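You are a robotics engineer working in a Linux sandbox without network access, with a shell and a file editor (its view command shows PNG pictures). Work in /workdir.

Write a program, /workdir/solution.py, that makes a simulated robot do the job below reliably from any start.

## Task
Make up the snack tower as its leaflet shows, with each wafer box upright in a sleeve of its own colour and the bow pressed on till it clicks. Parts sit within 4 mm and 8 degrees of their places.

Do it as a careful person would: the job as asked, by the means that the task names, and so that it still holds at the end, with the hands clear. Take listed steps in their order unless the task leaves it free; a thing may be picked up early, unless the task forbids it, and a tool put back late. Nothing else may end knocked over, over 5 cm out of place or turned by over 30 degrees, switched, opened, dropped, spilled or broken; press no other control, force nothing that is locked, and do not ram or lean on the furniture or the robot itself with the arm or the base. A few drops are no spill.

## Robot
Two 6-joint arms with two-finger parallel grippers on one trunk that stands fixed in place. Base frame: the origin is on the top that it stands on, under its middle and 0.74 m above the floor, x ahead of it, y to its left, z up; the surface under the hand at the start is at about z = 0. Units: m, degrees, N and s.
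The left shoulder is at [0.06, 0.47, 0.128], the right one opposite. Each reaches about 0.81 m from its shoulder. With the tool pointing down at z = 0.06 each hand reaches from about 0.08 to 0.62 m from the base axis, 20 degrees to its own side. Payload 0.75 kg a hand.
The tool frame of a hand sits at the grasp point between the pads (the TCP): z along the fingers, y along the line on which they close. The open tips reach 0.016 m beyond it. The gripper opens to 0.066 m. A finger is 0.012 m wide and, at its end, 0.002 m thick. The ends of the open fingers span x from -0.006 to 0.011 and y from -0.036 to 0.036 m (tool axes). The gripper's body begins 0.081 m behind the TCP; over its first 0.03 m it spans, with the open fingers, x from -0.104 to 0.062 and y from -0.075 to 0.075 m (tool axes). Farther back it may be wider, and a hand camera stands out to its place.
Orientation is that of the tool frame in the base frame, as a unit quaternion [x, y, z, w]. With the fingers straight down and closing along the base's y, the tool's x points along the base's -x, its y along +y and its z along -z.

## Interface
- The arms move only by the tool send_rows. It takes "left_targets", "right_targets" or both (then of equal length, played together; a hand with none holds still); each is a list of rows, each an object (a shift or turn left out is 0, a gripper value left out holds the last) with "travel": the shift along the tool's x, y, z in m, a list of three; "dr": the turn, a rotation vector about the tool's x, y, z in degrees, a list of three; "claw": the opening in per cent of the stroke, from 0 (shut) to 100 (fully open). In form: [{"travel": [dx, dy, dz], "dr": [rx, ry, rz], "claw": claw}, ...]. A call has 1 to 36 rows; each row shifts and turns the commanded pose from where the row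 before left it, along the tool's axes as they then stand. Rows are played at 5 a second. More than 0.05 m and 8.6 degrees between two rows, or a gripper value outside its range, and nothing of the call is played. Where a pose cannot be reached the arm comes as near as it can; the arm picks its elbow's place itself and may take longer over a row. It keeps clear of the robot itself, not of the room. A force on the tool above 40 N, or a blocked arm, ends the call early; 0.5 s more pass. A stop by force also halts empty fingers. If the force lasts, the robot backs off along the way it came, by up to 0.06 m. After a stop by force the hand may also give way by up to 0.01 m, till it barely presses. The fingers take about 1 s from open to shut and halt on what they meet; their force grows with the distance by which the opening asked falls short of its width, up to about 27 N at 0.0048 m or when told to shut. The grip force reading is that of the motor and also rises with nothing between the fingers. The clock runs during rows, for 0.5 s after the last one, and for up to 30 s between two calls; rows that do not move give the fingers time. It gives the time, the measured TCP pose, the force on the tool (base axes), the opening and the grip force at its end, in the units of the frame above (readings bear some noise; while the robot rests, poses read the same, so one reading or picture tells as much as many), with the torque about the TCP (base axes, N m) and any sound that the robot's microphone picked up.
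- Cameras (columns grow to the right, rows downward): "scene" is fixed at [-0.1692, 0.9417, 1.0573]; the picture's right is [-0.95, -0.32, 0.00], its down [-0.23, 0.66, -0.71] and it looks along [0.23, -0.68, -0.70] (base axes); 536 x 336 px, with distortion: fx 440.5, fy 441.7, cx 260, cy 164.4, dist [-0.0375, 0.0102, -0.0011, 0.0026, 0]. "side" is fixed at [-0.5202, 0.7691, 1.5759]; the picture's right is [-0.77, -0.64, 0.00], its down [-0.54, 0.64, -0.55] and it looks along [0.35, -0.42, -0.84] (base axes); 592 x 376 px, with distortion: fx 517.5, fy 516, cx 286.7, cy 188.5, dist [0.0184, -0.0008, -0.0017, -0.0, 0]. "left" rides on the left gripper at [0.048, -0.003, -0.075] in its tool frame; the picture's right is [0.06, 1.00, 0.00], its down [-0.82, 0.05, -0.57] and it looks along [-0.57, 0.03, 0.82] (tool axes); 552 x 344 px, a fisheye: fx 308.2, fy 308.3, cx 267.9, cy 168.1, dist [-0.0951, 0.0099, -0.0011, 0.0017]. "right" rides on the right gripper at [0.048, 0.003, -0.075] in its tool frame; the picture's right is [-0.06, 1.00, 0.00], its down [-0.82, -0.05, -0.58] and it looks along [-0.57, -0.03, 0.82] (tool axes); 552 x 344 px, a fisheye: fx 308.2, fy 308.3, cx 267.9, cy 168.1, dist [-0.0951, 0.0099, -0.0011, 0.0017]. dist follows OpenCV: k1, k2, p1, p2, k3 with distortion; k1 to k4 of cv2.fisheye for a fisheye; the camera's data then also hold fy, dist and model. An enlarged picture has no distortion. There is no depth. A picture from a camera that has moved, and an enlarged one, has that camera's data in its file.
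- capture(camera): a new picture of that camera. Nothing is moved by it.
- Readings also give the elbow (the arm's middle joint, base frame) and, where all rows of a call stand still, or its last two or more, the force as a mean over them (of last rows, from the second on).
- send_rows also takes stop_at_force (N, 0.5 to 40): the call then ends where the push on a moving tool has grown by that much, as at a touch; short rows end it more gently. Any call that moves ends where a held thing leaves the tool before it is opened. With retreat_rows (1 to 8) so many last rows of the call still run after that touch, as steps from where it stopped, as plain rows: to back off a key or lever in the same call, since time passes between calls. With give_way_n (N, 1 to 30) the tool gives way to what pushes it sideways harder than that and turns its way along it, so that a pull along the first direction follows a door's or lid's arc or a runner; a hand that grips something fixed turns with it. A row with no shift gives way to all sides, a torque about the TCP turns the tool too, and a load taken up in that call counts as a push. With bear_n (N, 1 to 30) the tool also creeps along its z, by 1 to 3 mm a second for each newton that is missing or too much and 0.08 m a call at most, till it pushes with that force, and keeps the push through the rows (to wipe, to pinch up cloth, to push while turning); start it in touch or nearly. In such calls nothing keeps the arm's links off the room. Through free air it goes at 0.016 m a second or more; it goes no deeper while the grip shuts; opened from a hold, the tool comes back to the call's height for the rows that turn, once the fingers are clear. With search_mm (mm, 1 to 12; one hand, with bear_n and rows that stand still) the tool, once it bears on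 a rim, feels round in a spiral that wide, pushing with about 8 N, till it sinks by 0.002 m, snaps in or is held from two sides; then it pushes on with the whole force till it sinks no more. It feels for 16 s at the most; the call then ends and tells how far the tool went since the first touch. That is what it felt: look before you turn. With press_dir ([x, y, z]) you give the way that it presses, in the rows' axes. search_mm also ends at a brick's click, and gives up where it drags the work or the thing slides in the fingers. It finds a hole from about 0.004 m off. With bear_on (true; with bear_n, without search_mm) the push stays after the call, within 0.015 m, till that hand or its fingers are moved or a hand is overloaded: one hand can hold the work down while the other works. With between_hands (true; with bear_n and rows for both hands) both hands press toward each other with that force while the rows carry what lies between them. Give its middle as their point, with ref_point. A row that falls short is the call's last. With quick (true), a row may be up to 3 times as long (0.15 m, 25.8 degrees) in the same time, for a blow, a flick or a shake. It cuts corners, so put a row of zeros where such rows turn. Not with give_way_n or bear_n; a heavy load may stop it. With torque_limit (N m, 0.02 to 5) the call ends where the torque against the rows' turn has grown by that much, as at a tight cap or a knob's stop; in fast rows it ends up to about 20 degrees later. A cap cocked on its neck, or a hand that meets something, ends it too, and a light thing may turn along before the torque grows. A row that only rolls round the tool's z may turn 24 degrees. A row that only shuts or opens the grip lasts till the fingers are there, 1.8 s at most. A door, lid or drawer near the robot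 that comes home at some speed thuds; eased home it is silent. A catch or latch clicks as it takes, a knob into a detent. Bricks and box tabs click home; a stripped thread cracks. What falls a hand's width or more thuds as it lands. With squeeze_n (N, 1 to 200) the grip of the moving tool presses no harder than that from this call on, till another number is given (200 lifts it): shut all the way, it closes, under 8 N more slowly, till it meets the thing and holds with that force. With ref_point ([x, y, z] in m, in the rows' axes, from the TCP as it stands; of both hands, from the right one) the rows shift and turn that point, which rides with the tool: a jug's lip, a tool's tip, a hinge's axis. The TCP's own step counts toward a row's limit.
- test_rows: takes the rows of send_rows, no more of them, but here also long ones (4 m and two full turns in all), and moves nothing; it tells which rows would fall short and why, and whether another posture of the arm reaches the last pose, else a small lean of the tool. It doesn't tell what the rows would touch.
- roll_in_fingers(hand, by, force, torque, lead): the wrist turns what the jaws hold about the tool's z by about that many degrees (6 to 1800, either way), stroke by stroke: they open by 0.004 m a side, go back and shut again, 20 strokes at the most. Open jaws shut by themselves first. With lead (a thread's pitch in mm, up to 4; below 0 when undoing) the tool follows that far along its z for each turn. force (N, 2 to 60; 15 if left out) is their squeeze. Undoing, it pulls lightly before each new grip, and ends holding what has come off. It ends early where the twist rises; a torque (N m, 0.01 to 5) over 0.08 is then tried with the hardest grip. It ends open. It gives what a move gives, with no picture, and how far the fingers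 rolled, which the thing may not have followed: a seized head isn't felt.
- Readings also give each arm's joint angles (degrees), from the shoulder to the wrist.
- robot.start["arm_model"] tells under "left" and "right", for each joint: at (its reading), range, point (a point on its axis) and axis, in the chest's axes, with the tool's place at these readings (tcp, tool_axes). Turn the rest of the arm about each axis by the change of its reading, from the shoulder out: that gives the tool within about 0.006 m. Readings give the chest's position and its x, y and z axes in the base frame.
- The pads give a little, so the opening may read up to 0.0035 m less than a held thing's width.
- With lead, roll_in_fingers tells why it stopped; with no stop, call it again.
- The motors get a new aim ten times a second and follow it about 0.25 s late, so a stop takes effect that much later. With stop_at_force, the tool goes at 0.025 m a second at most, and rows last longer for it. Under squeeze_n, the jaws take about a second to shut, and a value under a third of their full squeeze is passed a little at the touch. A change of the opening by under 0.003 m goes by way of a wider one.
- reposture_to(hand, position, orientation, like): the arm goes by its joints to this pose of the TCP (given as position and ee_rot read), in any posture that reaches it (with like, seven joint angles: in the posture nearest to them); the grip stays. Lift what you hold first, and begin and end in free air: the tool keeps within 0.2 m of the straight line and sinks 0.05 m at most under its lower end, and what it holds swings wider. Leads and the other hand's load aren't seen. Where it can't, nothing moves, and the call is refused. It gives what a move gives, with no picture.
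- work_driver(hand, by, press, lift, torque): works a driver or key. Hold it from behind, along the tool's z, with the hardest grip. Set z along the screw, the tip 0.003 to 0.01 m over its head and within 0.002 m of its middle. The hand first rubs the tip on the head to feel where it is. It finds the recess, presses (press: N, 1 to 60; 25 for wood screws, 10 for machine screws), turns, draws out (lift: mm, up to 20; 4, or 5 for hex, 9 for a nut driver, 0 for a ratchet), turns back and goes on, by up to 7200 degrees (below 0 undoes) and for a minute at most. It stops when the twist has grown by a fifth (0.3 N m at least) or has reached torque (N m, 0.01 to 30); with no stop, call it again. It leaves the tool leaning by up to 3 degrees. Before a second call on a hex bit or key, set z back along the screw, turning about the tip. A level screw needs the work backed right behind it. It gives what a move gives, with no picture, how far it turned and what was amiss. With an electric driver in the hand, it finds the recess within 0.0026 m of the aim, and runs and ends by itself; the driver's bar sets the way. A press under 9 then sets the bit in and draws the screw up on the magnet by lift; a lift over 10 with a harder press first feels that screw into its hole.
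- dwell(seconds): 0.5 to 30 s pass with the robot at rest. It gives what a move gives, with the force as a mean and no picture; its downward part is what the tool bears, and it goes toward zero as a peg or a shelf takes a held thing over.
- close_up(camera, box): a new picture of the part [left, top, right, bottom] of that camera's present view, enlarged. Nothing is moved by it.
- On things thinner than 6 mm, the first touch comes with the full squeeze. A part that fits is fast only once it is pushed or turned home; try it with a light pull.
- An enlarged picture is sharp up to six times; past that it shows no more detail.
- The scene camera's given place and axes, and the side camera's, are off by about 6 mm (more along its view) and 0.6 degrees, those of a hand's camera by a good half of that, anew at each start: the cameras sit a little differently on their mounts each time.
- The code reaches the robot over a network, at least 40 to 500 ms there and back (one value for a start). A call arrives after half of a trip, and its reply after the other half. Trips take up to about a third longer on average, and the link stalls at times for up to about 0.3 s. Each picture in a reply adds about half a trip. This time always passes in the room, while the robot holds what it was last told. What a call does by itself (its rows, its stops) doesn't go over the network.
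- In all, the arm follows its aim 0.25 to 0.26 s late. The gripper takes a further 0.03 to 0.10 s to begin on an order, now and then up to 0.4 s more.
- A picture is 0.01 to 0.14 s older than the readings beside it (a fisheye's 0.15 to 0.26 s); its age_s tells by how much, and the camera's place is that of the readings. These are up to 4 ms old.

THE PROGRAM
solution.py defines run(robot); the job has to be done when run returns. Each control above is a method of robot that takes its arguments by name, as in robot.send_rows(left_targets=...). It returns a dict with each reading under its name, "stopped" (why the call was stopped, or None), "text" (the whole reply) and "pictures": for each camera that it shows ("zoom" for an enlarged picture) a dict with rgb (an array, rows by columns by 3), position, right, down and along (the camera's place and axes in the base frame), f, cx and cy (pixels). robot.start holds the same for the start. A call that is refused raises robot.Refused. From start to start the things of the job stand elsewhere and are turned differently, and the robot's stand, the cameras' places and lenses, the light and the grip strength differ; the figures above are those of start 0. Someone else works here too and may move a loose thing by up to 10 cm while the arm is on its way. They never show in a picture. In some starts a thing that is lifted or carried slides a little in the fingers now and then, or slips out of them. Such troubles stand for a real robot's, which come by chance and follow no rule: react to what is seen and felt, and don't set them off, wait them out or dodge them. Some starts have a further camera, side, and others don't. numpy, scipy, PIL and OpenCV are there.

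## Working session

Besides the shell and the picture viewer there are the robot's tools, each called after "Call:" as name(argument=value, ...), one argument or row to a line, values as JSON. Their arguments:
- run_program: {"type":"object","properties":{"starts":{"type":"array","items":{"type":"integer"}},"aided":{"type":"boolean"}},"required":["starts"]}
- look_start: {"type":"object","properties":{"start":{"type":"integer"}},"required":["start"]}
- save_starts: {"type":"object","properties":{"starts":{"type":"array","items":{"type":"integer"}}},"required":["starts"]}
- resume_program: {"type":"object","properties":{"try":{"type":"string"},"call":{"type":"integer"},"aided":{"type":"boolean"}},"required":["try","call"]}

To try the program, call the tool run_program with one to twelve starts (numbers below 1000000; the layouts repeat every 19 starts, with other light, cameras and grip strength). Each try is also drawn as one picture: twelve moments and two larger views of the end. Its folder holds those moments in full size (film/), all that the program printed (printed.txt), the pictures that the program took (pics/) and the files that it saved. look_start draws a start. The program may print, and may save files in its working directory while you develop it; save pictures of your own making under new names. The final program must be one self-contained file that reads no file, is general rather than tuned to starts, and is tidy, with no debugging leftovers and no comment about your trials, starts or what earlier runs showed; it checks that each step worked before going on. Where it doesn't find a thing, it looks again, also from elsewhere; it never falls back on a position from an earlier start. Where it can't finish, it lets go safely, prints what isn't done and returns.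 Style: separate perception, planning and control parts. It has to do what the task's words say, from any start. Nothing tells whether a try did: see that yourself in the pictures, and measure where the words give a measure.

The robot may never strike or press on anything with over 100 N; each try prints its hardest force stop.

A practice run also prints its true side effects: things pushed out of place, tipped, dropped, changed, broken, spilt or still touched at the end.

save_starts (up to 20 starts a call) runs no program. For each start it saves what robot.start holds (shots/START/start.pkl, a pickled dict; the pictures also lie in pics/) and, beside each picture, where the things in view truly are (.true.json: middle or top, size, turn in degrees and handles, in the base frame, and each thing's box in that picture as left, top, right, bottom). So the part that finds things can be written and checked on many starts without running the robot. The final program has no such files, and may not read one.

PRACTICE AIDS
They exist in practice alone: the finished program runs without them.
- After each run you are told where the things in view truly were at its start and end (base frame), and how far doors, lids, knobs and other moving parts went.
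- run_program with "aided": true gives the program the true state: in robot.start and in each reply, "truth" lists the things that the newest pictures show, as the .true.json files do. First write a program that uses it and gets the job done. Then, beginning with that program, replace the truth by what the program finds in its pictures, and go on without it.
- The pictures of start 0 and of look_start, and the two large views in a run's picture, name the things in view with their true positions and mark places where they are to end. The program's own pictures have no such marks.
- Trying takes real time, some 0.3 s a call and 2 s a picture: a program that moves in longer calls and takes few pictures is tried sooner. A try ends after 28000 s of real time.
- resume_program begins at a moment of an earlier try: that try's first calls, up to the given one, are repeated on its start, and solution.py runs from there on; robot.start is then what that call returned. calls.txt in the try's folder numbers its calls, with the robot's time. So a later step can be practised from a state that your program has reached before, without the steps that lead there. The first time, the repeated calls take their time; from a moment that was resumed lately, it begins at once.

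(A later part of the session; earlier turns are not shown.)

```bash
cd /workdir && cat src/d_vision.py src/e_calibration.py
```

```text
# ======================================================================
# Perception: pictures, colours and fitting shapes to them
# ======================================================================

# Hue (degrees), saturation and greatest brightness of each colour, once the table top is balanced to grey.
COLOUR_RANGES = [
    (GREEN, (64, 150), (0.16, 2), 2),
    (GREEN, (49, 70), (0.30, 2), 0.36),
    (ORANGE, (10, 28), (0.58, 2), 2),
    (ORANGE, (10, 24), (0.25, 2), 2),
    (PURPLE, (250, 334), (0.14, 2), 2),
    (RED, (352, 368), (0.52, 2), 2),
    (PINK, (334, 357), (0.24, 0.58), 2),
    (GOLD, (30, 66), (0.57, 2), 2),
    (GOLD, (43, 66), (0.20, 2), 2),
    (WOOD, (26, 41), (0.27, 0.55), 2),
    (GREY, (-180, 540), (-1, 0.12), 2),
]


def band(value, low, high, softness):
    return np.clip(np.minimum(value - low, high - value) / softness + 0.5, 0, 1)


def colour_shares(rgb):
    """For each pixel, how well it matches each colour (0 to 1)."""
    hue, saturation, value = cv2.split(cv2.cvtColor(rgb, cv2.COLOR_RGB2HSV))
    shares = np.zeros((*hue.shape, ANY + 1), np.float32)
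    lit = band(value * saturation, 0.035, 2, 0.03)
    for colour, (low, high), saturations, brightest in COLOUR_RANGES:
        middle = (low + high) / 2
        match = band(wrapped(hue - middle, 360) + middle, low, high, 4) * band(saturation, *saturations, 0.1)
        match *= band(value, 0.25, 2, 0.1) if colour == GREY else lit * band(value, -1, brightest, 0.08)
        shares[..., colour] = np.maximum(shares[..., colour], match)
    shares[..., BLACK] = band(value, -1, 0.33, 0.15) * band(value * saturation, -1, 0.07, 0.04)
    return shares


def white_balance(pictures):
    """Channel gains that turn the colourless parts of the pictures grey."""
    pixels = np.concatenate([p["rgb"][::4, ::4].reshape(-1, 3) for p in pictures]).astype(np.float32)
    pixels = pixels[(pixels.max(1) > 90) & (pixels.max(1) < 235)]
    gains = np.ones(3, np.float32)
    for limit in (0.3, 0.2, 0.15):
        balanced = pixels * gains
        grey = pixels[np.ptp(balanced, axis=1) < limit * balanced.max(1)]
        gains = 1 / np.median(grey / grey.mean(1, keepdims=True), axis=0)
    return gains


def small_holes(mask):
    """The holes in a mask that are smaller than the blob around them, as print on a coloured face is."""
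    filled = ndimage.binary_fill_holes(mask)
    labels, count = ndimage.label(filled)
    solid = ndimage.mean(mask, labels, np.arange(count + 1)) > 0.5
    return filled & solid[labels]


def camera_pose(picture):
    u, _, vt = np.linalg.svd(np.array([picture["right"], picture["down"], picture["along"]]).T)
    return pose(picture["position"], u @ vt)


class View:
    """A hand camera's picture with its pose; what the fingers cover counts as not seen."""

    def __init__(self, picture, gains, tool, mount, opening):
        self.picture, self.f = picture, picture["f"]
        self.tool, self.pose = tool, tool @ mount
        raw = picture["rgb"]
        rgb = cv2.GaussianBlur(np.clip(raw * gains / 255, 0, 1).astype(np.float32), (0, 0), 0.6)
        self.lab = cv2.cvtColor(rgb, cv2.COLOR_RGB2Lab)
        self.shares = np.float16(colour_shares(rgb))
        self.glare = ndimage.binary_opening(raw.min(2) > 205, iterations=2)
        covered = np.uint8(ndimage.binary_opening(raw.max(2) < 4, iterations=3))
        for outline in finger_outlines(opening) if opening is not None else []:
            cv2.fillPoly(covered, [np.int32(self.project(apply(tool, densified(outline, 8))).round())], 1)
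        self.seen = cv2.dilate(covered, np.ones((7, 7), np.uint8)) == 0
        self.seen[[0, 1, -2, -1]] = self.seen[:, [0, 1, -2, -1]] = False

    @cached_property
    def evidence(self):
        """For each pixel and colour: 1 where it shows, -1 where the ground shows, near 0 where that is hidden."""
        shares = np.float32(self.shares)
        for colour in (GREEN, ORANGE, PURPLE, RED):
            closed = cv2.morphologyEx(shares[..., colour], cv2.MORPH_CLOSE, np.ones((5, 5), np.uint8))
            shares[..., colour] = np.maximum(closed, small_holes(closed > 0.5))
        screen = np.maximum(shares[..., [GREEN, ORANGE, PURPLE, RED, PINK, BLACK]].max(2) * 0.6, self.glare * 0.8)
        evidence = shares - (1 - shares) * (1 - screen[..., None])
        return np.float16(cv2.GaussianBlur(evidence, (0, 0), 1.2) * self.seen[..., None])

    def moved(self, T):
        other = copy.copy(self)
        other.tool, other.pose = T @ self.tool, T @ self.pose
        return other

    def explain(self, solids):
        """Takes the colours of known solids out of the evidence."""
        for solid in solids:
            mask = np.zeros(self.seen.shape, np.uint8)
            cv2.fillConvexPoly(mask, cv2.convexHull(np.int32(self.project(solid.corners).clip(-999, 999).round())), 1)
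            self.evidence[cv2.dilate(mask, np.ones((5, 5), np.uint8)) > 0, solid.colour] = 0

    def shows(self, points):
        return self.seen[self.index(self.project(points))]

    @property
    def eye(self):
        return self.pose[:3, 3]

    def project(self, points):
        return self.pixels(apply(inverse(self.pose), points))

    def pixels(self, local):
        """Pixel coordinates of points given in the camera's own axes."""
        p = self.picture
        x, y, z = local[..., 0], local[..., 1], local[..., 2]
        if p.get("model") == "fisheye":
            radius = np.sqrt(x * x + y * y) + 1e-9
            angle = np.arctan2(radius, z)
            square, (k1, k2, k3, k4) = np.minimum(angle * angle, 2), p["dist"]
            scale = angle * (1 + square * (k1 + square * (k2 + square * (k3 + square * k4)))) / radius
        else:
            scale = 1 / np.maximum(z, 1e-3)
        return np.stack([p["f"] * scale * x + p["cx"], p.get("fy", p["f"]) * scale * y + p["cy"]], -1)

    def index(self, pixels):
        """Rows and columns of the nearest pixels; points outside land on the unseen border."""
        height, width = self.seen.shape
        return (np.clip(pixels[..., 1] + 0.5, 0, height - 1).astype(np.intp),
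                np.clip(pixels[..., 0] + 0.5, 0, width - 1).astype(np.intp))


@dataclass
class Fit:
    pose: np.ndarray
    quality: float
    samples: int
    information: np.ndarray


def shape_edges(shape, others=()):
    """A source of edges for fit_edges: those of a shape that show past itself and other solids."""
    def edges(view, T):
        solids = shape.at(T)
        points, directions = joined([solid.edges(view.eye) for solid in solids])
        distance, rays = np.linalg.norm(points - view.eye, axis=1), unit(points - view.eye)
        aside = unit(np.cross(rays, directions)) * 1.5 / view.f
        depth, colours = cast(solids + list(others), view.eye, np.concatenate([rays, rays - aside, rays + aside]))
        shows = depth[:len(rays)] > distance - 0.0006
        return points[shows], directions[shows], colours.reshape(3, -1)[1:].T[shows]
    return edges


def finger_edges(opening):
    """A source of edges for fit_edges: the straight sides and the tips of both fingers."""
    def edges(view, T):
        pieces = []
        for outline, colours in zip(finger_outlines(opening), ([ANY, BLACK], [BLACK, ANY])):
            points, directions = joined([segment(a, b) for a, b in zip(outline[:3], outline[1:4])])
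            pieces.append((apply(T, points), directions @ T[:3, :3].T, np.tile(colours, (len(points), 1))))
        return joined(pieces)
    return edges


def trace_edges(view, points, directions, colours, origin, span):
    """Searches across each model edge for picture edges with the right colours on both sides.

    Gives their offsets (pixels), their strengths, and how a pose step about origin shifts the model edge.
    """
    distance = np.linalg.norm(points - view.eye, axis=1, keepdims=True)
    across = unit(np.cross(points - view.eye, directions))
    at = view.project(points)
    step = view.project(points + across * distance / view.f) - at
    ticks = np.arange(-span - 2, span + 2.1, 0.5)
    path = (at[:, None] + ticks[:, None] * step[:, None]).astype(np.float32)
    rows, columns = view.index(path)
    profile = cv2.remap(view.lab, path[..., 0], path[..., 1], cv2.INTER_LINEAR)
    slope = np.linalg.norm(profile[:, 2:] - profile[:, :-2], axis=2)
    before, peak, after = slope[:, 2:-4], slope[:, 3:-3], slope[:, 4:-2]
    offsets = ticks[4:-4] + 0.25 * np.clip((before - after) / np.minimum(before - 2 * peak + after, -1e-6), -1, 1)
    strength = (peak >= before) * (peak > after) * peak ** 2 / (peak ** 2 + 2.5 ** 2)
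    for side, window in enumerate((np.s_[:, :-8], np.s_[:, 8:])):
        own, other = colours[:, side, None], colours[:, 1 - side, None]
        pixel = rows[window], columns[window]
        foreign = 1 - 0.85 * view.shares[(*pixel, other)]
        strength *= view.seen[pixel] * np.where((own == ANY) | (own == GOLD), foreign,
                                                0.25 + 0.75 * view.shares[(*pixel, own)])
    shows = view.seen[view.index(at)]
    jacobian = np.c_[across, np.cross(points - origin, across)] * view.f / distance
    return offsets[shows], strength[shows], jacobian[shows], (colours[:, 0] != colours[:, 1])[shows]


def fit_edges(edges, T, views, spread, spans=(8, 4, 2), prior=None):
    """Refines a pose till the model's edges lie on the pictures' edges.

    spread is the doubt about the prior pose (T if none is given): three shifts and three turns.
    """
    prior, stiffness = T if prior is None else prior, np.diag(1 / np.square(spread))
    for span in spans:
        sources = [(view, *edges(view, T)) for view in views]
        traces = [trace_edges(*source, T[:3, 3], span) for source in sources if len(source[1])]
        if not sum(len(trace[0]) for trace in traces):
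            return Fit(T, 0.0, 0, stiffness)
        offsets, strength, jacobian, telling = joined(traces)
        step, away = np.zeros(6), step_between(prior, T)
        for width in np.geomspace(span / 2, max(0.6, span / 6), 7):
            misses = offsets - (jacobian @ step)[:, None]
            votes = strength * np.exp(-0.5 * (misses / width) ** 2)
            total = votes.sum(1) + 0.08
            information = jacobian.T @ (jacobian * (votes.sum(1) / total)[:, None]) / max(1.0, width) ** 2
            pull = jacobian.T @ ((votes * misses).sum(1) / total) / max(1.0, width) ** 2
            step += np.linalg.solve(information + stiffness, pull - stiffness @ (away + step))
        T = nudged(T, step)
    support = (strength * np.exp(-0.5 * (offsets - (jacobian @ step)[:, None]) ** 2)).max(1)
    return Fit(T, float(support[telling].sum() / (telling.sum() + 1)), int(telling.sum()), information + stiffness)


def doubt(shift, turn, height=None, tilt=None):
    """A spread for fit_edges from metres and degrees; height and tilt may be known better than the rest."""
    tilt = turn if tilt is None else tilt
    return np.array([shift, shift, shift if height is None else height, tilt * DEG, tilt * DEG, turn * DEG])


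def coverage(shape, poses, views):
    """For each pose: the evidence for the shape's colours over its outline, and the area that tells anything."""
    gain, area = np.zeros(len(poses)), np.zeros(len(poses))
    points, normals = np.float32(shape.points), np.float32(shape.normals)
    for view in views:
        M = np.float32(inverse(view.pose) @ poses)
        local = points @ M[:, :3, :3].transpose(0, 2, 1) + M[:, None, :3, 3]
        eye = -np.einsum("nij,ni->nj", M[:, :3, :3], M[:, :3, 3])
        facing = np.maximum(eye @ normals.T - (points * normals).sum(1), 0) / np.linalg.norm(eye, axis=1)[:, None]
        evidence = facing * view.evidence[(*view.index(view.pixels(local)), shape.colours)]
        gain, area = gain + evidence.sum(1), area + np.abs(evidence).sum(1)
    return gain, area


def nudged_many(T, steps):
    poses = np.tile(T, (len(steps), 1, 1))
    poses[:, :3, 3] += steps[:, :3]
    poses[:, :3, :3] = Rotation.from_rotvec(steps[:, 3:]).as_matrix() @ T[:3, :3]
    return poses


def climb(shape, T, views, spread, rounds=6, count=60):
    """Improves a pose by random search on its coverage; gives the pose and that coverage."""
    random = np.random.default_rng(0)
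    for scale in np.geomspace(1, 0.2, rounds):
        steps = random.normal(size=(count, 6)) * spread * scale
        steps[0] = 0
        order = np.argsort(-coverage(shape, nudged_many(T, steps), views)[0])
        poses = nudged_many(T, np.array([steps[order[0]], steps[order[:count // 10]].mean(0)]))
        gains = coverage(shape, poses, views)[0]
        T = poses[gains.argmax()]
    return T, gains.max()


def level_poses(xs, ys, z, yaws):
    steps = grid(xs, ys, [z], [0], [0], yaws)
    return nudged_many(np.eye(4), steps)


def best_of(shape, poses, views):
    gains = np.concatenate([coverage(shape, part, views)[0] for part in np.array_split(poses, len(poses) // 400 + 1)])
    return poses[gains.argmax()]


# ======================================================================
# Perception: where the hands and their cameras truly are
# ======================================================================

OFFSET_DOUBT = np.radians([1.5, 1.0, 1.0, 3.5, 2.0, 2.5])
SHIFT_DOUBT = 0.005
VIEW_DOUBT = doubt(0.0012, 0.45)


class Trouble(Exception):
    """A step did not work; the message says what was seen or felt."""


@dataclass
class Shot:
    """A picture with the joint angles that were read and the opening of the fingers."""

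    picture: dict
    joints: np.ndarray
    opening: float


class HandEye:
    """Turns an arm's readings and pictures into true poses and views."""

    def __init__(self, side, mount):
        self.side, self.mount = side, mount
        self.offsets, self.gains = np.zeros(6), np.ones(3)

    def view(self, shot):
        tool = tool_pose(self.side, shot.joints + self.offsets)
        return View(shot.picture, self.gains, tool, self.mount, shot.opening)

    def learn_mount(self, shots):
        """Finds the camera's place on the hand from where the open fingers show."""
        self.gains = white_balance([shot.picture for shot in shots])
        views = [View(shot.picture, self.gains, np.eye(4), self.mount, None) for shot in shots[::2]]
        fit = fit_edges(finger_edges(shots[0].opening), np.eye(4), views, doubt(0.004, 0.25), (40, 28, 18, 10, 5, 2))
        if fit.quality < 0.35:
            raise Trouble(f"the {self.side} camera does not show its fingers")
        self.mount = inverse(fit.pose) @ self.mount


def search_base(view):
    """The tower base's rough pose from one view, with nothing known about it."""
    post = Shape("post", [POST])
    T = best_of(post, level_poses(np.arange(0.08, 0.5, 0.01), np.arange(-0.2, 0.2, 0.01), BOARD_TOP, [0]), [view])
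    near = np.array([-0.008, 0, 0.008])
    return best_of(BASE, level_poses(T[0, 3] + near, T[1, 3] + near, BOARD_TOP, np.arange(0, 120, 8) * DEG), [view])


def sight_base(view, guess, shift):
    """Fits the tower base in a view whose own pose may be off by some degrees."""
    rough, _ = climb(BASE, guess, [view], doubt(shift, 3, 0.002, 1), rounds=8)
    return fit_edges(shape_edges(BASE), rough, [view], doubt(0.02, 4), (10, 7, 5, 3, 2))


def solve_offsets(hands, sightings, base):
    """Sets the joint offsets with which all sightings show the base at one place; gives that place."""
    def unpack(x):
        return dict(zip(hands, x[4:].reshape(-1, 6))), pose(x[:3], rot_z(x[3]))

    def errors(x):
        offsets, T = unpack(x)
        parts = [weight @ step_between(T, tool_pose(side, joints + offsets[side]) @ in_tool)
                 for side, joints, in_tool, weight in sightings]
        for side, offset in offsets.items():
            usual = joints_for(side, pose([0.28, 0.2 * SIDES[side], 0.1], pointing_down()))
            shift = (tool_pose(side, usual + offset) - tool_pose(side, usual))[:3, 3]
            parts += [offset / OFFSET_DOUBT, shift / SHIFT_DOUBT]
        return np.concatenate([*parts, [(x[2] - BOARD_TOP) / 0.0005]])

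    first = np.concatenate([base[:3, 3], [heading(base[:, 0])], *(hand.offsets for hand in hands.values())])
    offsets, base = unpack(least_squares(errors, first, loss="soft_l1", f_scale=2, x_scale=0.01).x)
    for side, hand in hands.items():
        hand.offsets = offsets[side]
    return base


def calibrate(hands, shots):
    """Learns both arms' errors from their shots of the tower base; gives the base's pose."""
    sightings, base = [], None
    for side, hand in hands.items():
        hand.learn_mount(shots[side])
        waiting = list(shots[side])
        for shot in shots[side] * 2:
            if not any(shot is other for other in waiting):
                continue
            view, own = hand.view(shot), sum(entry[0] == side for entry in sightings)
            if own:
                fit = sight_base(view, base, 0.015 / own)
            else:
                guess = search_base(view)
                if base is not None:
                    turn = heading(base[:, 0]) + wrapped(heading(guess[:, 0]) - heading(base[:, 0]), 120 * DEG)
                    guess = pose(guess[:3, 3], rot_z(turn))
                fit = sight_base(view, guess, 0.004)
            if fit.quality > 0.42 and fit.samples > 300:
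                covariance = 4 * np.linalg.inv(fit.information) + np.diag(VIEW_DOUBT ** 2)
                weight = np.linalg.inv(np.linalg.cholesky(covariance))
                sightings.append((side, shot.joints, inverse(view.tool) @ fit.pose, weight))
                base = solve_offsets(hands, sightings, fit.pose if base is None else base)
                waiting = [other for other in waiting if other is not shot]
        if len(shots[side]) - len(waiting) < 2:
            raise Trouble(f"the {side} camera does not find the tower base")
    return base
```

```bash
cd /workdir && cat src/f_finding.py src/h_arm.py exp/main.py
```

```text
# ======================================================================
# Perception: finding the things on the table
# ======================================================================

TABLE_X, TABLE_Y = np.arange(-0.14, 0.68, 0.008), np.arange(-0.56, 0.56, 0.008)


@dataclass(eq=False)
class Thing:
    shape: Shape
    pose: np.ndarray
    inspected: bool = False

    @property
    def solids(self):
        return self.shape.at(self.pose)

    @property
    def lying(self):
        return self.pose[2, 2] < 0.8

    @property
    def middle(self):
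        return apply(self.pose, [0, 0, (self.shape.bottom + self.shape.top) / 2])


def solids_of(things):
    return [solid for thing in things for solid in thing.solids]


def distance_from(solids, points):
    return np.min([solid.distance(points) for solid in solids] or [np.ones(len(points))], axis=0)


def match(shape, T, views):
    """How well the shape's colours show at a pose, from -1 to 1; 0 where nothing of it is seen."""
    gain, area = coverage(shape, T[None], views)
    return gain[0] / (area[0] + 1e-4)


def votes(colour, points, views):
    """For each point, how far the views agree that it has this colour."""
    total, count = np.zeros(len(points)), 0.7
    for view in views:
        evidence = np.float32(view.evidence[(*view.index(view.project(points)), colour)])
        total, count = total + evidence, count + np.abs(evidence)
    return total / count


def seeds(colour, views):
    """Places on the table where something of this colour may be, the likeliest first."""
    points = grid(TABLE_X, TABLE_Y, [0.012, 0.04])
    score = votes(colour, points, views).reshape(len(TABLE_X), len(TABLE_Y), 2)
    score = ndimage.gaussian_filter(np.maximum(score + 0.1, 0), (1.3, 1.3, 0))
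    peaks = (score == ndimage.maximum_filter(score, (4, 4, 3))) & (score > 0.04)
    return points[peaks.ravel()][np.argsort(-score[peaks])][:30]


def rough_poses(shape, seed, views):
    """For each way in which the shape can rest, its best pose near a seed."""
    shifts = np.arange(-2, 3) * 0.009
    for R in shape.rests:
        period = shape.period if R[2, 2] > 0.99 else 2 * np.pi if shape is BOW else np.pi
        steps = grid(shifts, shifts, [0], [0], [0], np.arange(0, period + 1e-6, 16 * DEG))
        centred = seed[:2] - R[:2, 2] * (shape.bottom + shape.top) / 2
        T = best_of(shape, nudged_many(shape.resting(R, centred, BOARD_TOP / 2), steps), views)
        yield climb(shape, T, views, doubt(0.005, 8, 0.003, 0 if R[2, 2] > 0.99 else 5))[0]


def refit(thing, views, others, spread=None, spans=(6, 4, 2)):
    """Fits a thing that is roughly known; one that stands upright is kept so."""
    near = [other for other in others if other is not thing and norm(other.middle - thing.middle) < 0.2
            and other.shape not in (BOARD, LEAFLET)]
    upright = thing.pose[2, 2] > 0.999
    spread = doubt(0.005, 8, 0.002, 0.4 if upright else 5) if spread is None else spread
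    return fit_edges(shape_edges(thing.shape, solids_of(near)), thing.pose, views, spread, spans,
                     levelled(thing.pose) if upright else None)


def nearest_views(views, point):
    return sorted((view for view in views if view.shows(point)), key=lambda view: norm(view.eye - point))[:8]


def confirm(thing, views, others, shift=0.004):
    """The thing as the views show it near its known pose, or None if they do not."""
    start = climb(thing.shape, thing.pose, views, doubt(shift, 5, 0.0005, 0))[0]
    fit = refit(replace(thing, pose=start), views, [other for other in others if other is not thing])
    return replace(thing, pose=fit.pose) if fit.quality > 0.3 and match(thing.shape, fit.pose, views) > 0.3 else None


def find_parts(shape, count, views, known):
    """Up to `count` more things of this shape; what they cover is taken out of the views' evidence."""
    found, tried = [], np.empty((0, 3))
    for _ in range(count + 6):
        fresh = [seed for seed in seeds(shape.colour, views) if distance_from(solids_of(known + found), seed) > 0.002
                 and np.all(np.linalg.norm(tried - seed, axis=1) > 0.02)] if len(found) < count else []
        if not fresh:
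            break
        showing = nearest_views(views, fresh[0])
        fits = [refit(Thing(shape, T), showing, known + found) for T in rough_poses(shape, fresh[0], showing)]
        fit = max(fits, key=lambda fit: fit.quality * coverage(shape, fit.pose[None], showing)[0][0])
        if len(showing) > 1 and fit.quality > 0.33 and match(shape, fit.pose, showing) > 0.3:
            found.append(Thing(shape, fit.pose))
            for view in views:
                view.explain(found[-1].solids)
        else:
            tried = np.vstack([tried, fresh[0]])
    return found


def print_balance(thing, views):
    """From 1, where the white print lies toward the upper end of the thing's pose, to -1 for the other end."""
    if thing.shape is TUBE:
        angle, z = grid(np.arange(36) * 10 * DEG, np.linspace(0.002, 0.011, 7)).T
        normals = np.c_[np.cos(angle), np.sin(angle), 0 * z]
        points = 0.011 * normals + np.outer(z, UP)
    else:
        points = grid([-0.008, 0.008], np.linspace(-0.017, 0.017, 18), np.linspace(0.02, 0.038, 12))
        normals = points * [1 / 0.008, 0, 0]
    totals = np.zeros(2)
    for view in views:
        lightness = view.lab[..., 0]
        strokes = cv2.morphologyEx(lightness, cv2.MORPH_TOPHAT, np.ones((9, 9), np.uint8)) / (lightness + 20)
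        ends = [apply(thing.pose, points * [1, 1, sign]) for sign in (1, -1)]
        facing = (unit(view.eye - ends[0]) * (normals @ thing.pose[:3, :3].T)).sum(1)
        weight = np.maximum(facing - 0.3, 0) * view.shows(ends[0]) * view.shows(ends[1])
        totals += [weight @ np.maximum(strokes[view.index(view.project(end))] - 0.03, 0) for end in ends]
    return (totals[0] - totals[1]) / (totals.sum() + 0.3)


def peg_turn(base, views):
    """The base looks the same every 120 degrees but for its square peg; gives the pose in which that fits too."""
    def quality(T):
        edges = shape_edges(PEG, BASE.at(T))
        return sum(fit_edges(edges, T, [view], doubt(0.002, 0.5), (4, 2)).quality for view in views)

    return max((base @ pose(R=rot_z(k * 120 * DEG)) for k in range(3)), key=quality)


def level_ground(views, board, standing):
    """Spots on the board and the table near it: x, y, z and the radius of the level ground around each."""
    xs, ys = np.arange(-0.32, 0.33, 0.01), np.arange(-0.48, 0.49, 0.01)
    local = grid(xs, ys, [0])
    on_board = np.all(np.abs(local[:, :2]) < PLANK.half[:2], axis=1)
    local[on_board, 2] = BOARD_TOP
    points = apply(board.pose, local)
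    bare = np.where(on_board, votes(WOOD, points, views), votes(GREY, points, views)) > 0
    bare |= distance_from(solids_of(standing), points + UP * 0.02) < 0.02
    bare &= (distance_from(HOLDERS, local + UP * 0.005) > 0.005) & (points[:, 0] > 0)
    radius = sum(ndimage.distance_transform_edt(np.pad((bare & side).reshape(len(xs), -1), 1))[1:-1, 1:-1]
                 for side in (on_board, ~on_board)).ravel() * 0.01 - 0.005
    return np.c_[points, radius][radius > 0.02]


def find_held(shape, slip, views, loose=False):
    """How a held part has shifted in the fingers; the shape and the views are given in the tool's axes."""
    spread = np.r_[0.004, 0.0007, 0.004, np.radians([1, 5, 1])]
    if loose:
        spread = np.maximum(spread, doubt(0.003, 3))
    fit = fit_edges(shape_edges(shape), slip, views, spread, (10, 6, 3, 2))
    start = climb(shape, slip, views, spread, rounds=8, count=100)[0]
    other = fit_edges(shape_edges(shape), start, views, spread, (10, 6, 3, 2), slip)
    return other if other.quality > fit.quality + 0.03 else fit


def find_board(views, base):
    x, y = base.pose[:2, 3]
    poses = level_poses(x + np.arange(-0.16, 0.16, 0.02), y + np.arange(-0.16, 0.16, 0.02), 0, np.radians([-10, 0, 10]))
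    T, _ = climb(BOARD, best_of(BOARD, poses, views[::2]), views[::2], doubt(0.012, 4, 0, 0))
    return fit_edges(shape_edges(Shape("plank", [PLANK])), T, views, doubt(0.02, 4, 1e-4, 0.01), (12, 6, 3))


def find_leaflet(views):
    poses = level_poses(np.arange(0.3, 0.75, 0.015), np.arange(-0.3, 0.3, 0.015), 0, np.radians([-15, 0, 15]))
    T, _ = climb(LEAFLET, best_of(LEAFLET, poses, views), views, doubt(0.008, 5, 0, 0), rounds=10)
    face = Shape("card", [block(ANY, (0.3, 0.42), -0.002, 0, (0.15, 0)).moved(CARD), DRAWINGS[0]])
    return fit_edges(shape_edges(face), T, views, doubt(0.01, 3, 1e-4, 0.01), (6, 3))


# ======================================================================
# Control: one arm, with its sag and the play in its joints
# ======================================================================

FRICTION = np.radians([0.25, 0.9, 0.6, 0.25, 0.25, 0.25])
AT_REST = np.radians([0.05, 0.07, 0.08, 0.15, 0.12, 0.35])
STILL = {"travel": [0.0, 0.0, 0.0]}


def rows_along(poses):
    """Rows that take the commanded pose through these poses."""
    steps = [inverse(a) @ b for a, b in zip(poses, poses[1:])]
    return [{"travel": T[:3, 3].tolist(), "dr": np.degrees(rot_log(T[:3, :3])).tolist()} for T in steps]


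class Arm:
    """Moves one arm. Paths are given in true joint angles; `aim` is what the robot was last told."""

    def __init__(self, robot, side):
        self.robot, self.side = robot, side
        self.take(robot.start)
        self.eye = HandEye(side, inverse(tool_pose(side, self.read)) @ camera_pose(robot.start["pictures"][side]))
        self.aim, self.trim = self.read, np.zeros((2, 6))

    def take(self, reply):
        """Keeps the readings; the TCP's position reads finer than the joint angles and refines them."""
        mirror = -SIDES[self.side]
        q = np.radians(reply[f"{self.side}_joint angles"])[[0, 1, 3, 4, 5, 6]] * [mirror, 1, 1, mirror, 1, mirror]
        at = tool_pose(self.side, q)[:3, 3]
        J = np.array([tool_pose(self.side, q + d)[:3, 3] - at for d in 1e-5 * np.eye(6)]).T / 1e-5
        self.read = q + J.T @ np.linalg.solve(J @ J.T + 0.1 ** 2 * np.eye(3), reply[f"{self.side}_position"] - at)
        self.opening, self.reply = reply[f"{self.side}_gripper_width"], reply

    @property
    def joints(self):
        return self.read + self.eye.offsets

    @property
    def tool(self):
        return tool_pose(self.side, self.joints)

    def lead(self, q, way):
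        """How far the aim must lie from the joints for them to stand at q, arriving in the given directions."""
        reach = np.hypot(*(arm_points(self.side, q)[1] - shoulder(self.side))[:2])
        sag = np.radians([0, 2.9 * reach, 0.35, 0, 0, 0])
        return way * FRICTION - sag + self.trim[0] * (1 - way) / 2 + self.trim[1] * (1 + way) / 2

    def send(self, rows, **options):
        self.take(self.robot.send_rows(**{f"{self.side}_targets": rows}, **options))
        if self.reply["stopped"]:
            self.aim = self.read + self.lead(self.read, np.zeros(6))
            raise Trouble(f"the {self.side} arm stopped: {self.reply['stopped']}")

    def follow(self, path, free=True):
        """Goes through a list of joint angles; in free air it learns from where the joints come to rest."""
        aims, last = [self.aim], self.read
        for q in np.array(path) - self.eye.offsets:
            way = np.sign(q - last) * (np.abs(q - last) > AT_REST)
            last = np.where(way, q, last)
            aims += joint_steps(self.side, aims[-1], last + self.lead(last, way), 0.048, 8.3 * DEG)
        rows = rows_along([tool_pose(self.side, aim) for aim in aims]) + [STILL] * (2 if len(aims) > 4 else 1)
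        for first in range(0, len(rows), 36):
            self.send(rows[first:first + 36])
        self.aim = aims[-1]
        if free:
            error = self.aim - self.read - self.lead(self.read, way)
            self.trim += error * (0.1 * np.abs(way) + 0.35 * np.array([way < 0, way > 0]))

    def settle(self, goal, tip=(0, 0, 0), tolerance=0.001, tries=8):
        """Repeats small moves till a point of the tool lies over its place; tells whether it got there."""
        for attempt in range(tries + 1):
            miss = apply(self.tool, tip) - apply(goal, tip)
            if norm(miss[:2]) < tolerance and abs(miss[2]) < 0.0025 and norm(step_between(self.tool, goal)[3:]) < DEG:
                return True
            if attempt < tries:
                self.follow(straight(self.side, self.tool, goal))
        return False

    def lower(self, goal, step, beyond=0.0):
        """Goes down to a pose step by step, till it is there or is held up; gives the height that is left."""
        start = self.tool[2, 3] - goal[2, 3]
        for height in np.linspace(start, -beyond, int(abs(start + beyond) / step) + 2)[1:]:
            self.follow([joints_for(self.side, shifted(goal, UP * height))], free=False)
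            if self.tool[2, 3] - goal[2, 3] - height > 0.0045:
                break
        return self.tool[2, 3] - goal[2, 3]

    def rise(self, height):
        """Goes straight up, by that height or as far as it reaches."""
        path = straight(self.side, self.tool, shifted(self.tool, UP * height), 0.008)
        self.follow([q for q in path if q[2] > LOWEST[2] - 6 * DEG] or [self.joints], free=False)

    def set_fingers(self, opening, **options):
        self.send([{**STILL, "claw": float(100 * min(1, opening / STROKE))}, STILL], **options)

    def synchronise(self, q):
        """Goes to q by a call that also sets the robot's own aim, which a stop leaves unknown."""
        T = tool_pose(self.side, q)
        try:
            self.take(self.robot.reposture_to(hand=self.side, position=T[:3, 3].tolist(),
                                              orientation=Rotation.from_matrix(T[:3, :3]).as_quat().tolist()))
        except self.robot.Refused:
            return
        self.aim, self.trim = q, np.zeros((2, 6))

    def shoot(self):
        return Shot(self.robot.capture(camera=self.side)["pictures"][self.side], self.read, self.opening)

    def look(self):
        return self.eye.view(self.shoot())

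    @property
    def solids(self):
        return arm_solids(self.side, self.joints, self.opening)

import pickle, time, traceback, io, os, builtins
MM=np.r_[[1e3]*3,[1/DEG]*3]
SHAPES={s.name:s for s in(BASE,PEG,TIER,BOW,TUBE,GREEN_BOX,ORANGE_BOX,BOARD,LEAFLET,UNSEEN)}
class Recorder:
    def __init__(self, robot):
        self.robot=robot; self.start=robot.start; self.Refused=robot.Refused; self.calls=[]; self.f=open('log.txt','w',buffering=1); self.truth=robot.start.get('truth'); self.n0=0; self.store=open('calls.pkl','wb'); pickle.dump(self.start,self.store); self.t=0
    def note(self,*a): builtins.print('#%d t%.0f c%.0f'%(self.n0,self.t,time.process_time()),*a,file=self.f)
    def __getattr__(self,name):
        def call(**k):
            try: r=getattr(self.robot,name)(**k)
            except self.robot.Refused as e: self.note('REFUSED',name,e); raise
            self.n0+=1; pickle.dump((self.n0,name,k,r),self.store); self.store.flush(); self.t=r.get('time_s',self.t)
            if r.get('truth'): self.truth=r['truth']
            if r.get('stopped'): self.note('STOP',name,r['stopped'])
            for line in r.get('text','').split('\n'):
                if any(w in line.lower() for w in('sound','click','thud','heard')): self.note('SOUND',line[:200])
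            return r
        return call
def dump_state(job,name):
    class P(pickle.Pickler):
        def persistent_id(s,o):
            if isinstance(o,Shape) and SHAPES.get(o.name) is o: return ('shape',o.name)
            if isinstance(o,Recorder): return ('robot',)
            if isinstance(o,type) and globals().get(o.__name__) is o and o.__name__ in('Job','World','Thing','Seat','Arm','HandEye'): return ('class',o.__name__)
    P(open(name,'wb')).dump(job)
def load_state(name,R):
    class U(pickle.Unpickler):
        def persistent_load(s,p): return SHAPES[p[1]] if p[0]=='shape' else R if p[0]=='robot' else globals()[p[1]]
    return U(open(name,'rb')).load()
def f1(v): return '['+' '.join('%.1f'%x for x in v)+']'
def instrument(R):
    G=globals(); G['print']=lambda *a:R.note('PRINT',*a)
    def wrap(owner,name,after,before=None):
        f=owner[name] if owner is G else getattr(owner,name)
        def g(*a,**k):
            if before: before(*a,**k)
            r=f(*a,**k)
            if after: R.note(name,after(r,*a,**k))
            return r
        owner.__setitem__(name,g) if owner is G else setattr(owner,name,g)
    def nearest(p):
        if not R.truth: return ''
        t=min(R.truth,key=lambda t:norm(t['centre']-p)); return 'TRUE %s %s y%s t%s'%(t['name'],f1(np.array(t['centre'])*1e3),t.get('yaw'),t.get('tilt'))
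    desc=lambda t:'%s%s%s'%(t.shape.name[:2],f1(t.middle*1e3),'L' if t.lying else '')
    wrap(World,'take_stock',lambda r,w,v:'base %s %.1f; '%(f1(w.base.pose[:3,3]*1e3),heading(w.base.pose[:,0])/DEG)+' '.join(map(desc,w.loose))+' missing %s filled %s'%([w.missing(s) for s in GRIPS],''.join('01'[int(s.filled)] for s in w.seats)))
    wrap(G,'calibrate',lambda r,h,s:[f1(x.offsets/DEG) for x in h.values()])
    wrap(G,'find_held',lambda r,s,slip,v,**k:'q%.2f n%d %s from %s'%(r.quality,r.samples,f1(step_between(np.eye(4),r.pose)*MM),f1(step_between(np.eye(4),slip)*MM)))
    wrap(G,'print_balance',lambda r,*a:'%.2f'%r)
    fe=G['fit_edges']; last=[None]
    def fe2(*a,**k): last[0]=fe(*a,**k); return last[0]
    G['fit_edges']=fe2; q=lambda:'q%.2f n%d'%(last[0].quality,last[0].samples)
    wrap(G,'confirm',lambda r,t,v,*a,**k:'%s %s m%.2f %s'%(desc(t),q(),match(t.shape,last[0].pose,v),f1(step_between(t.pose,last[0].pose)*MM)))
    wrap(World,'sight_host',lambda r,w,h,*a:'%s %s'%(q(),f1(step_between(levelled(h.pose),r)*MM)))
    wrap(Arm,'settle',lambda r,a,goal,tip=(0,0,0),*x,**k:'%s %s'%(r,f1((apply(a.tool,tip)-apply(goal,tip))*1e3)))
    wrap(Arm,'lower',lambda r,a,goal,*x,**k:'%s F%s'%(f1(step_between(goal,a.tool)*MM),f1(a.reply[a.side+'_ft_force'])))
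    wrap(Arm,'set_fingers',lambda r,a,o,**k:'%.1f -> %.1f F%.1f'%(o*1e3,a.opening*1e3,a.reply[a.side+'_grasp_force']))
    wrap(Job,'check_seated',lambda r,j,a,s,g:'%s miss %s %s'%(q(),f1(step_between(s.pose,last[0].pose)[:3]*1e3),nearest(Thing(s.shape,g).middle)))
    wrap(Job,'next_move',lambda r,j,s:'==== %s %s w%.0f lean%.0f cost%.1f -> %s %s'%(r[0].side,desc(r[0].thing),r[0].grip.width*1e3,np.arctan2(r[0].grip.tool[2,0],-r[0].grip.tool[2,2])/DEG,r[0].cost,f1(r[0].goal[:3,3]*1e3),'seat' if r[1] else 'ground'),lambda j,s:dump_state(j,'state_%d.pkl'%R.n0))
def run(robot):
    R=Recorder(robot); instrument(R)
    try:
        if RESUME:
            job=load_state('/workdir/runs/%s/state_%d.pkl'%RESUME,R); R.n0=RESUME[1]
        else:
            job=Job(R); job.get_ready()
        if STEPS: job.world.steps=job.world.steps[:STEPS]
        job.run(); R.note('END',''.join('01'[int(s.filled)] for s in job.world.seats))
    except Exception: R.note(traceback.format_exc())
```

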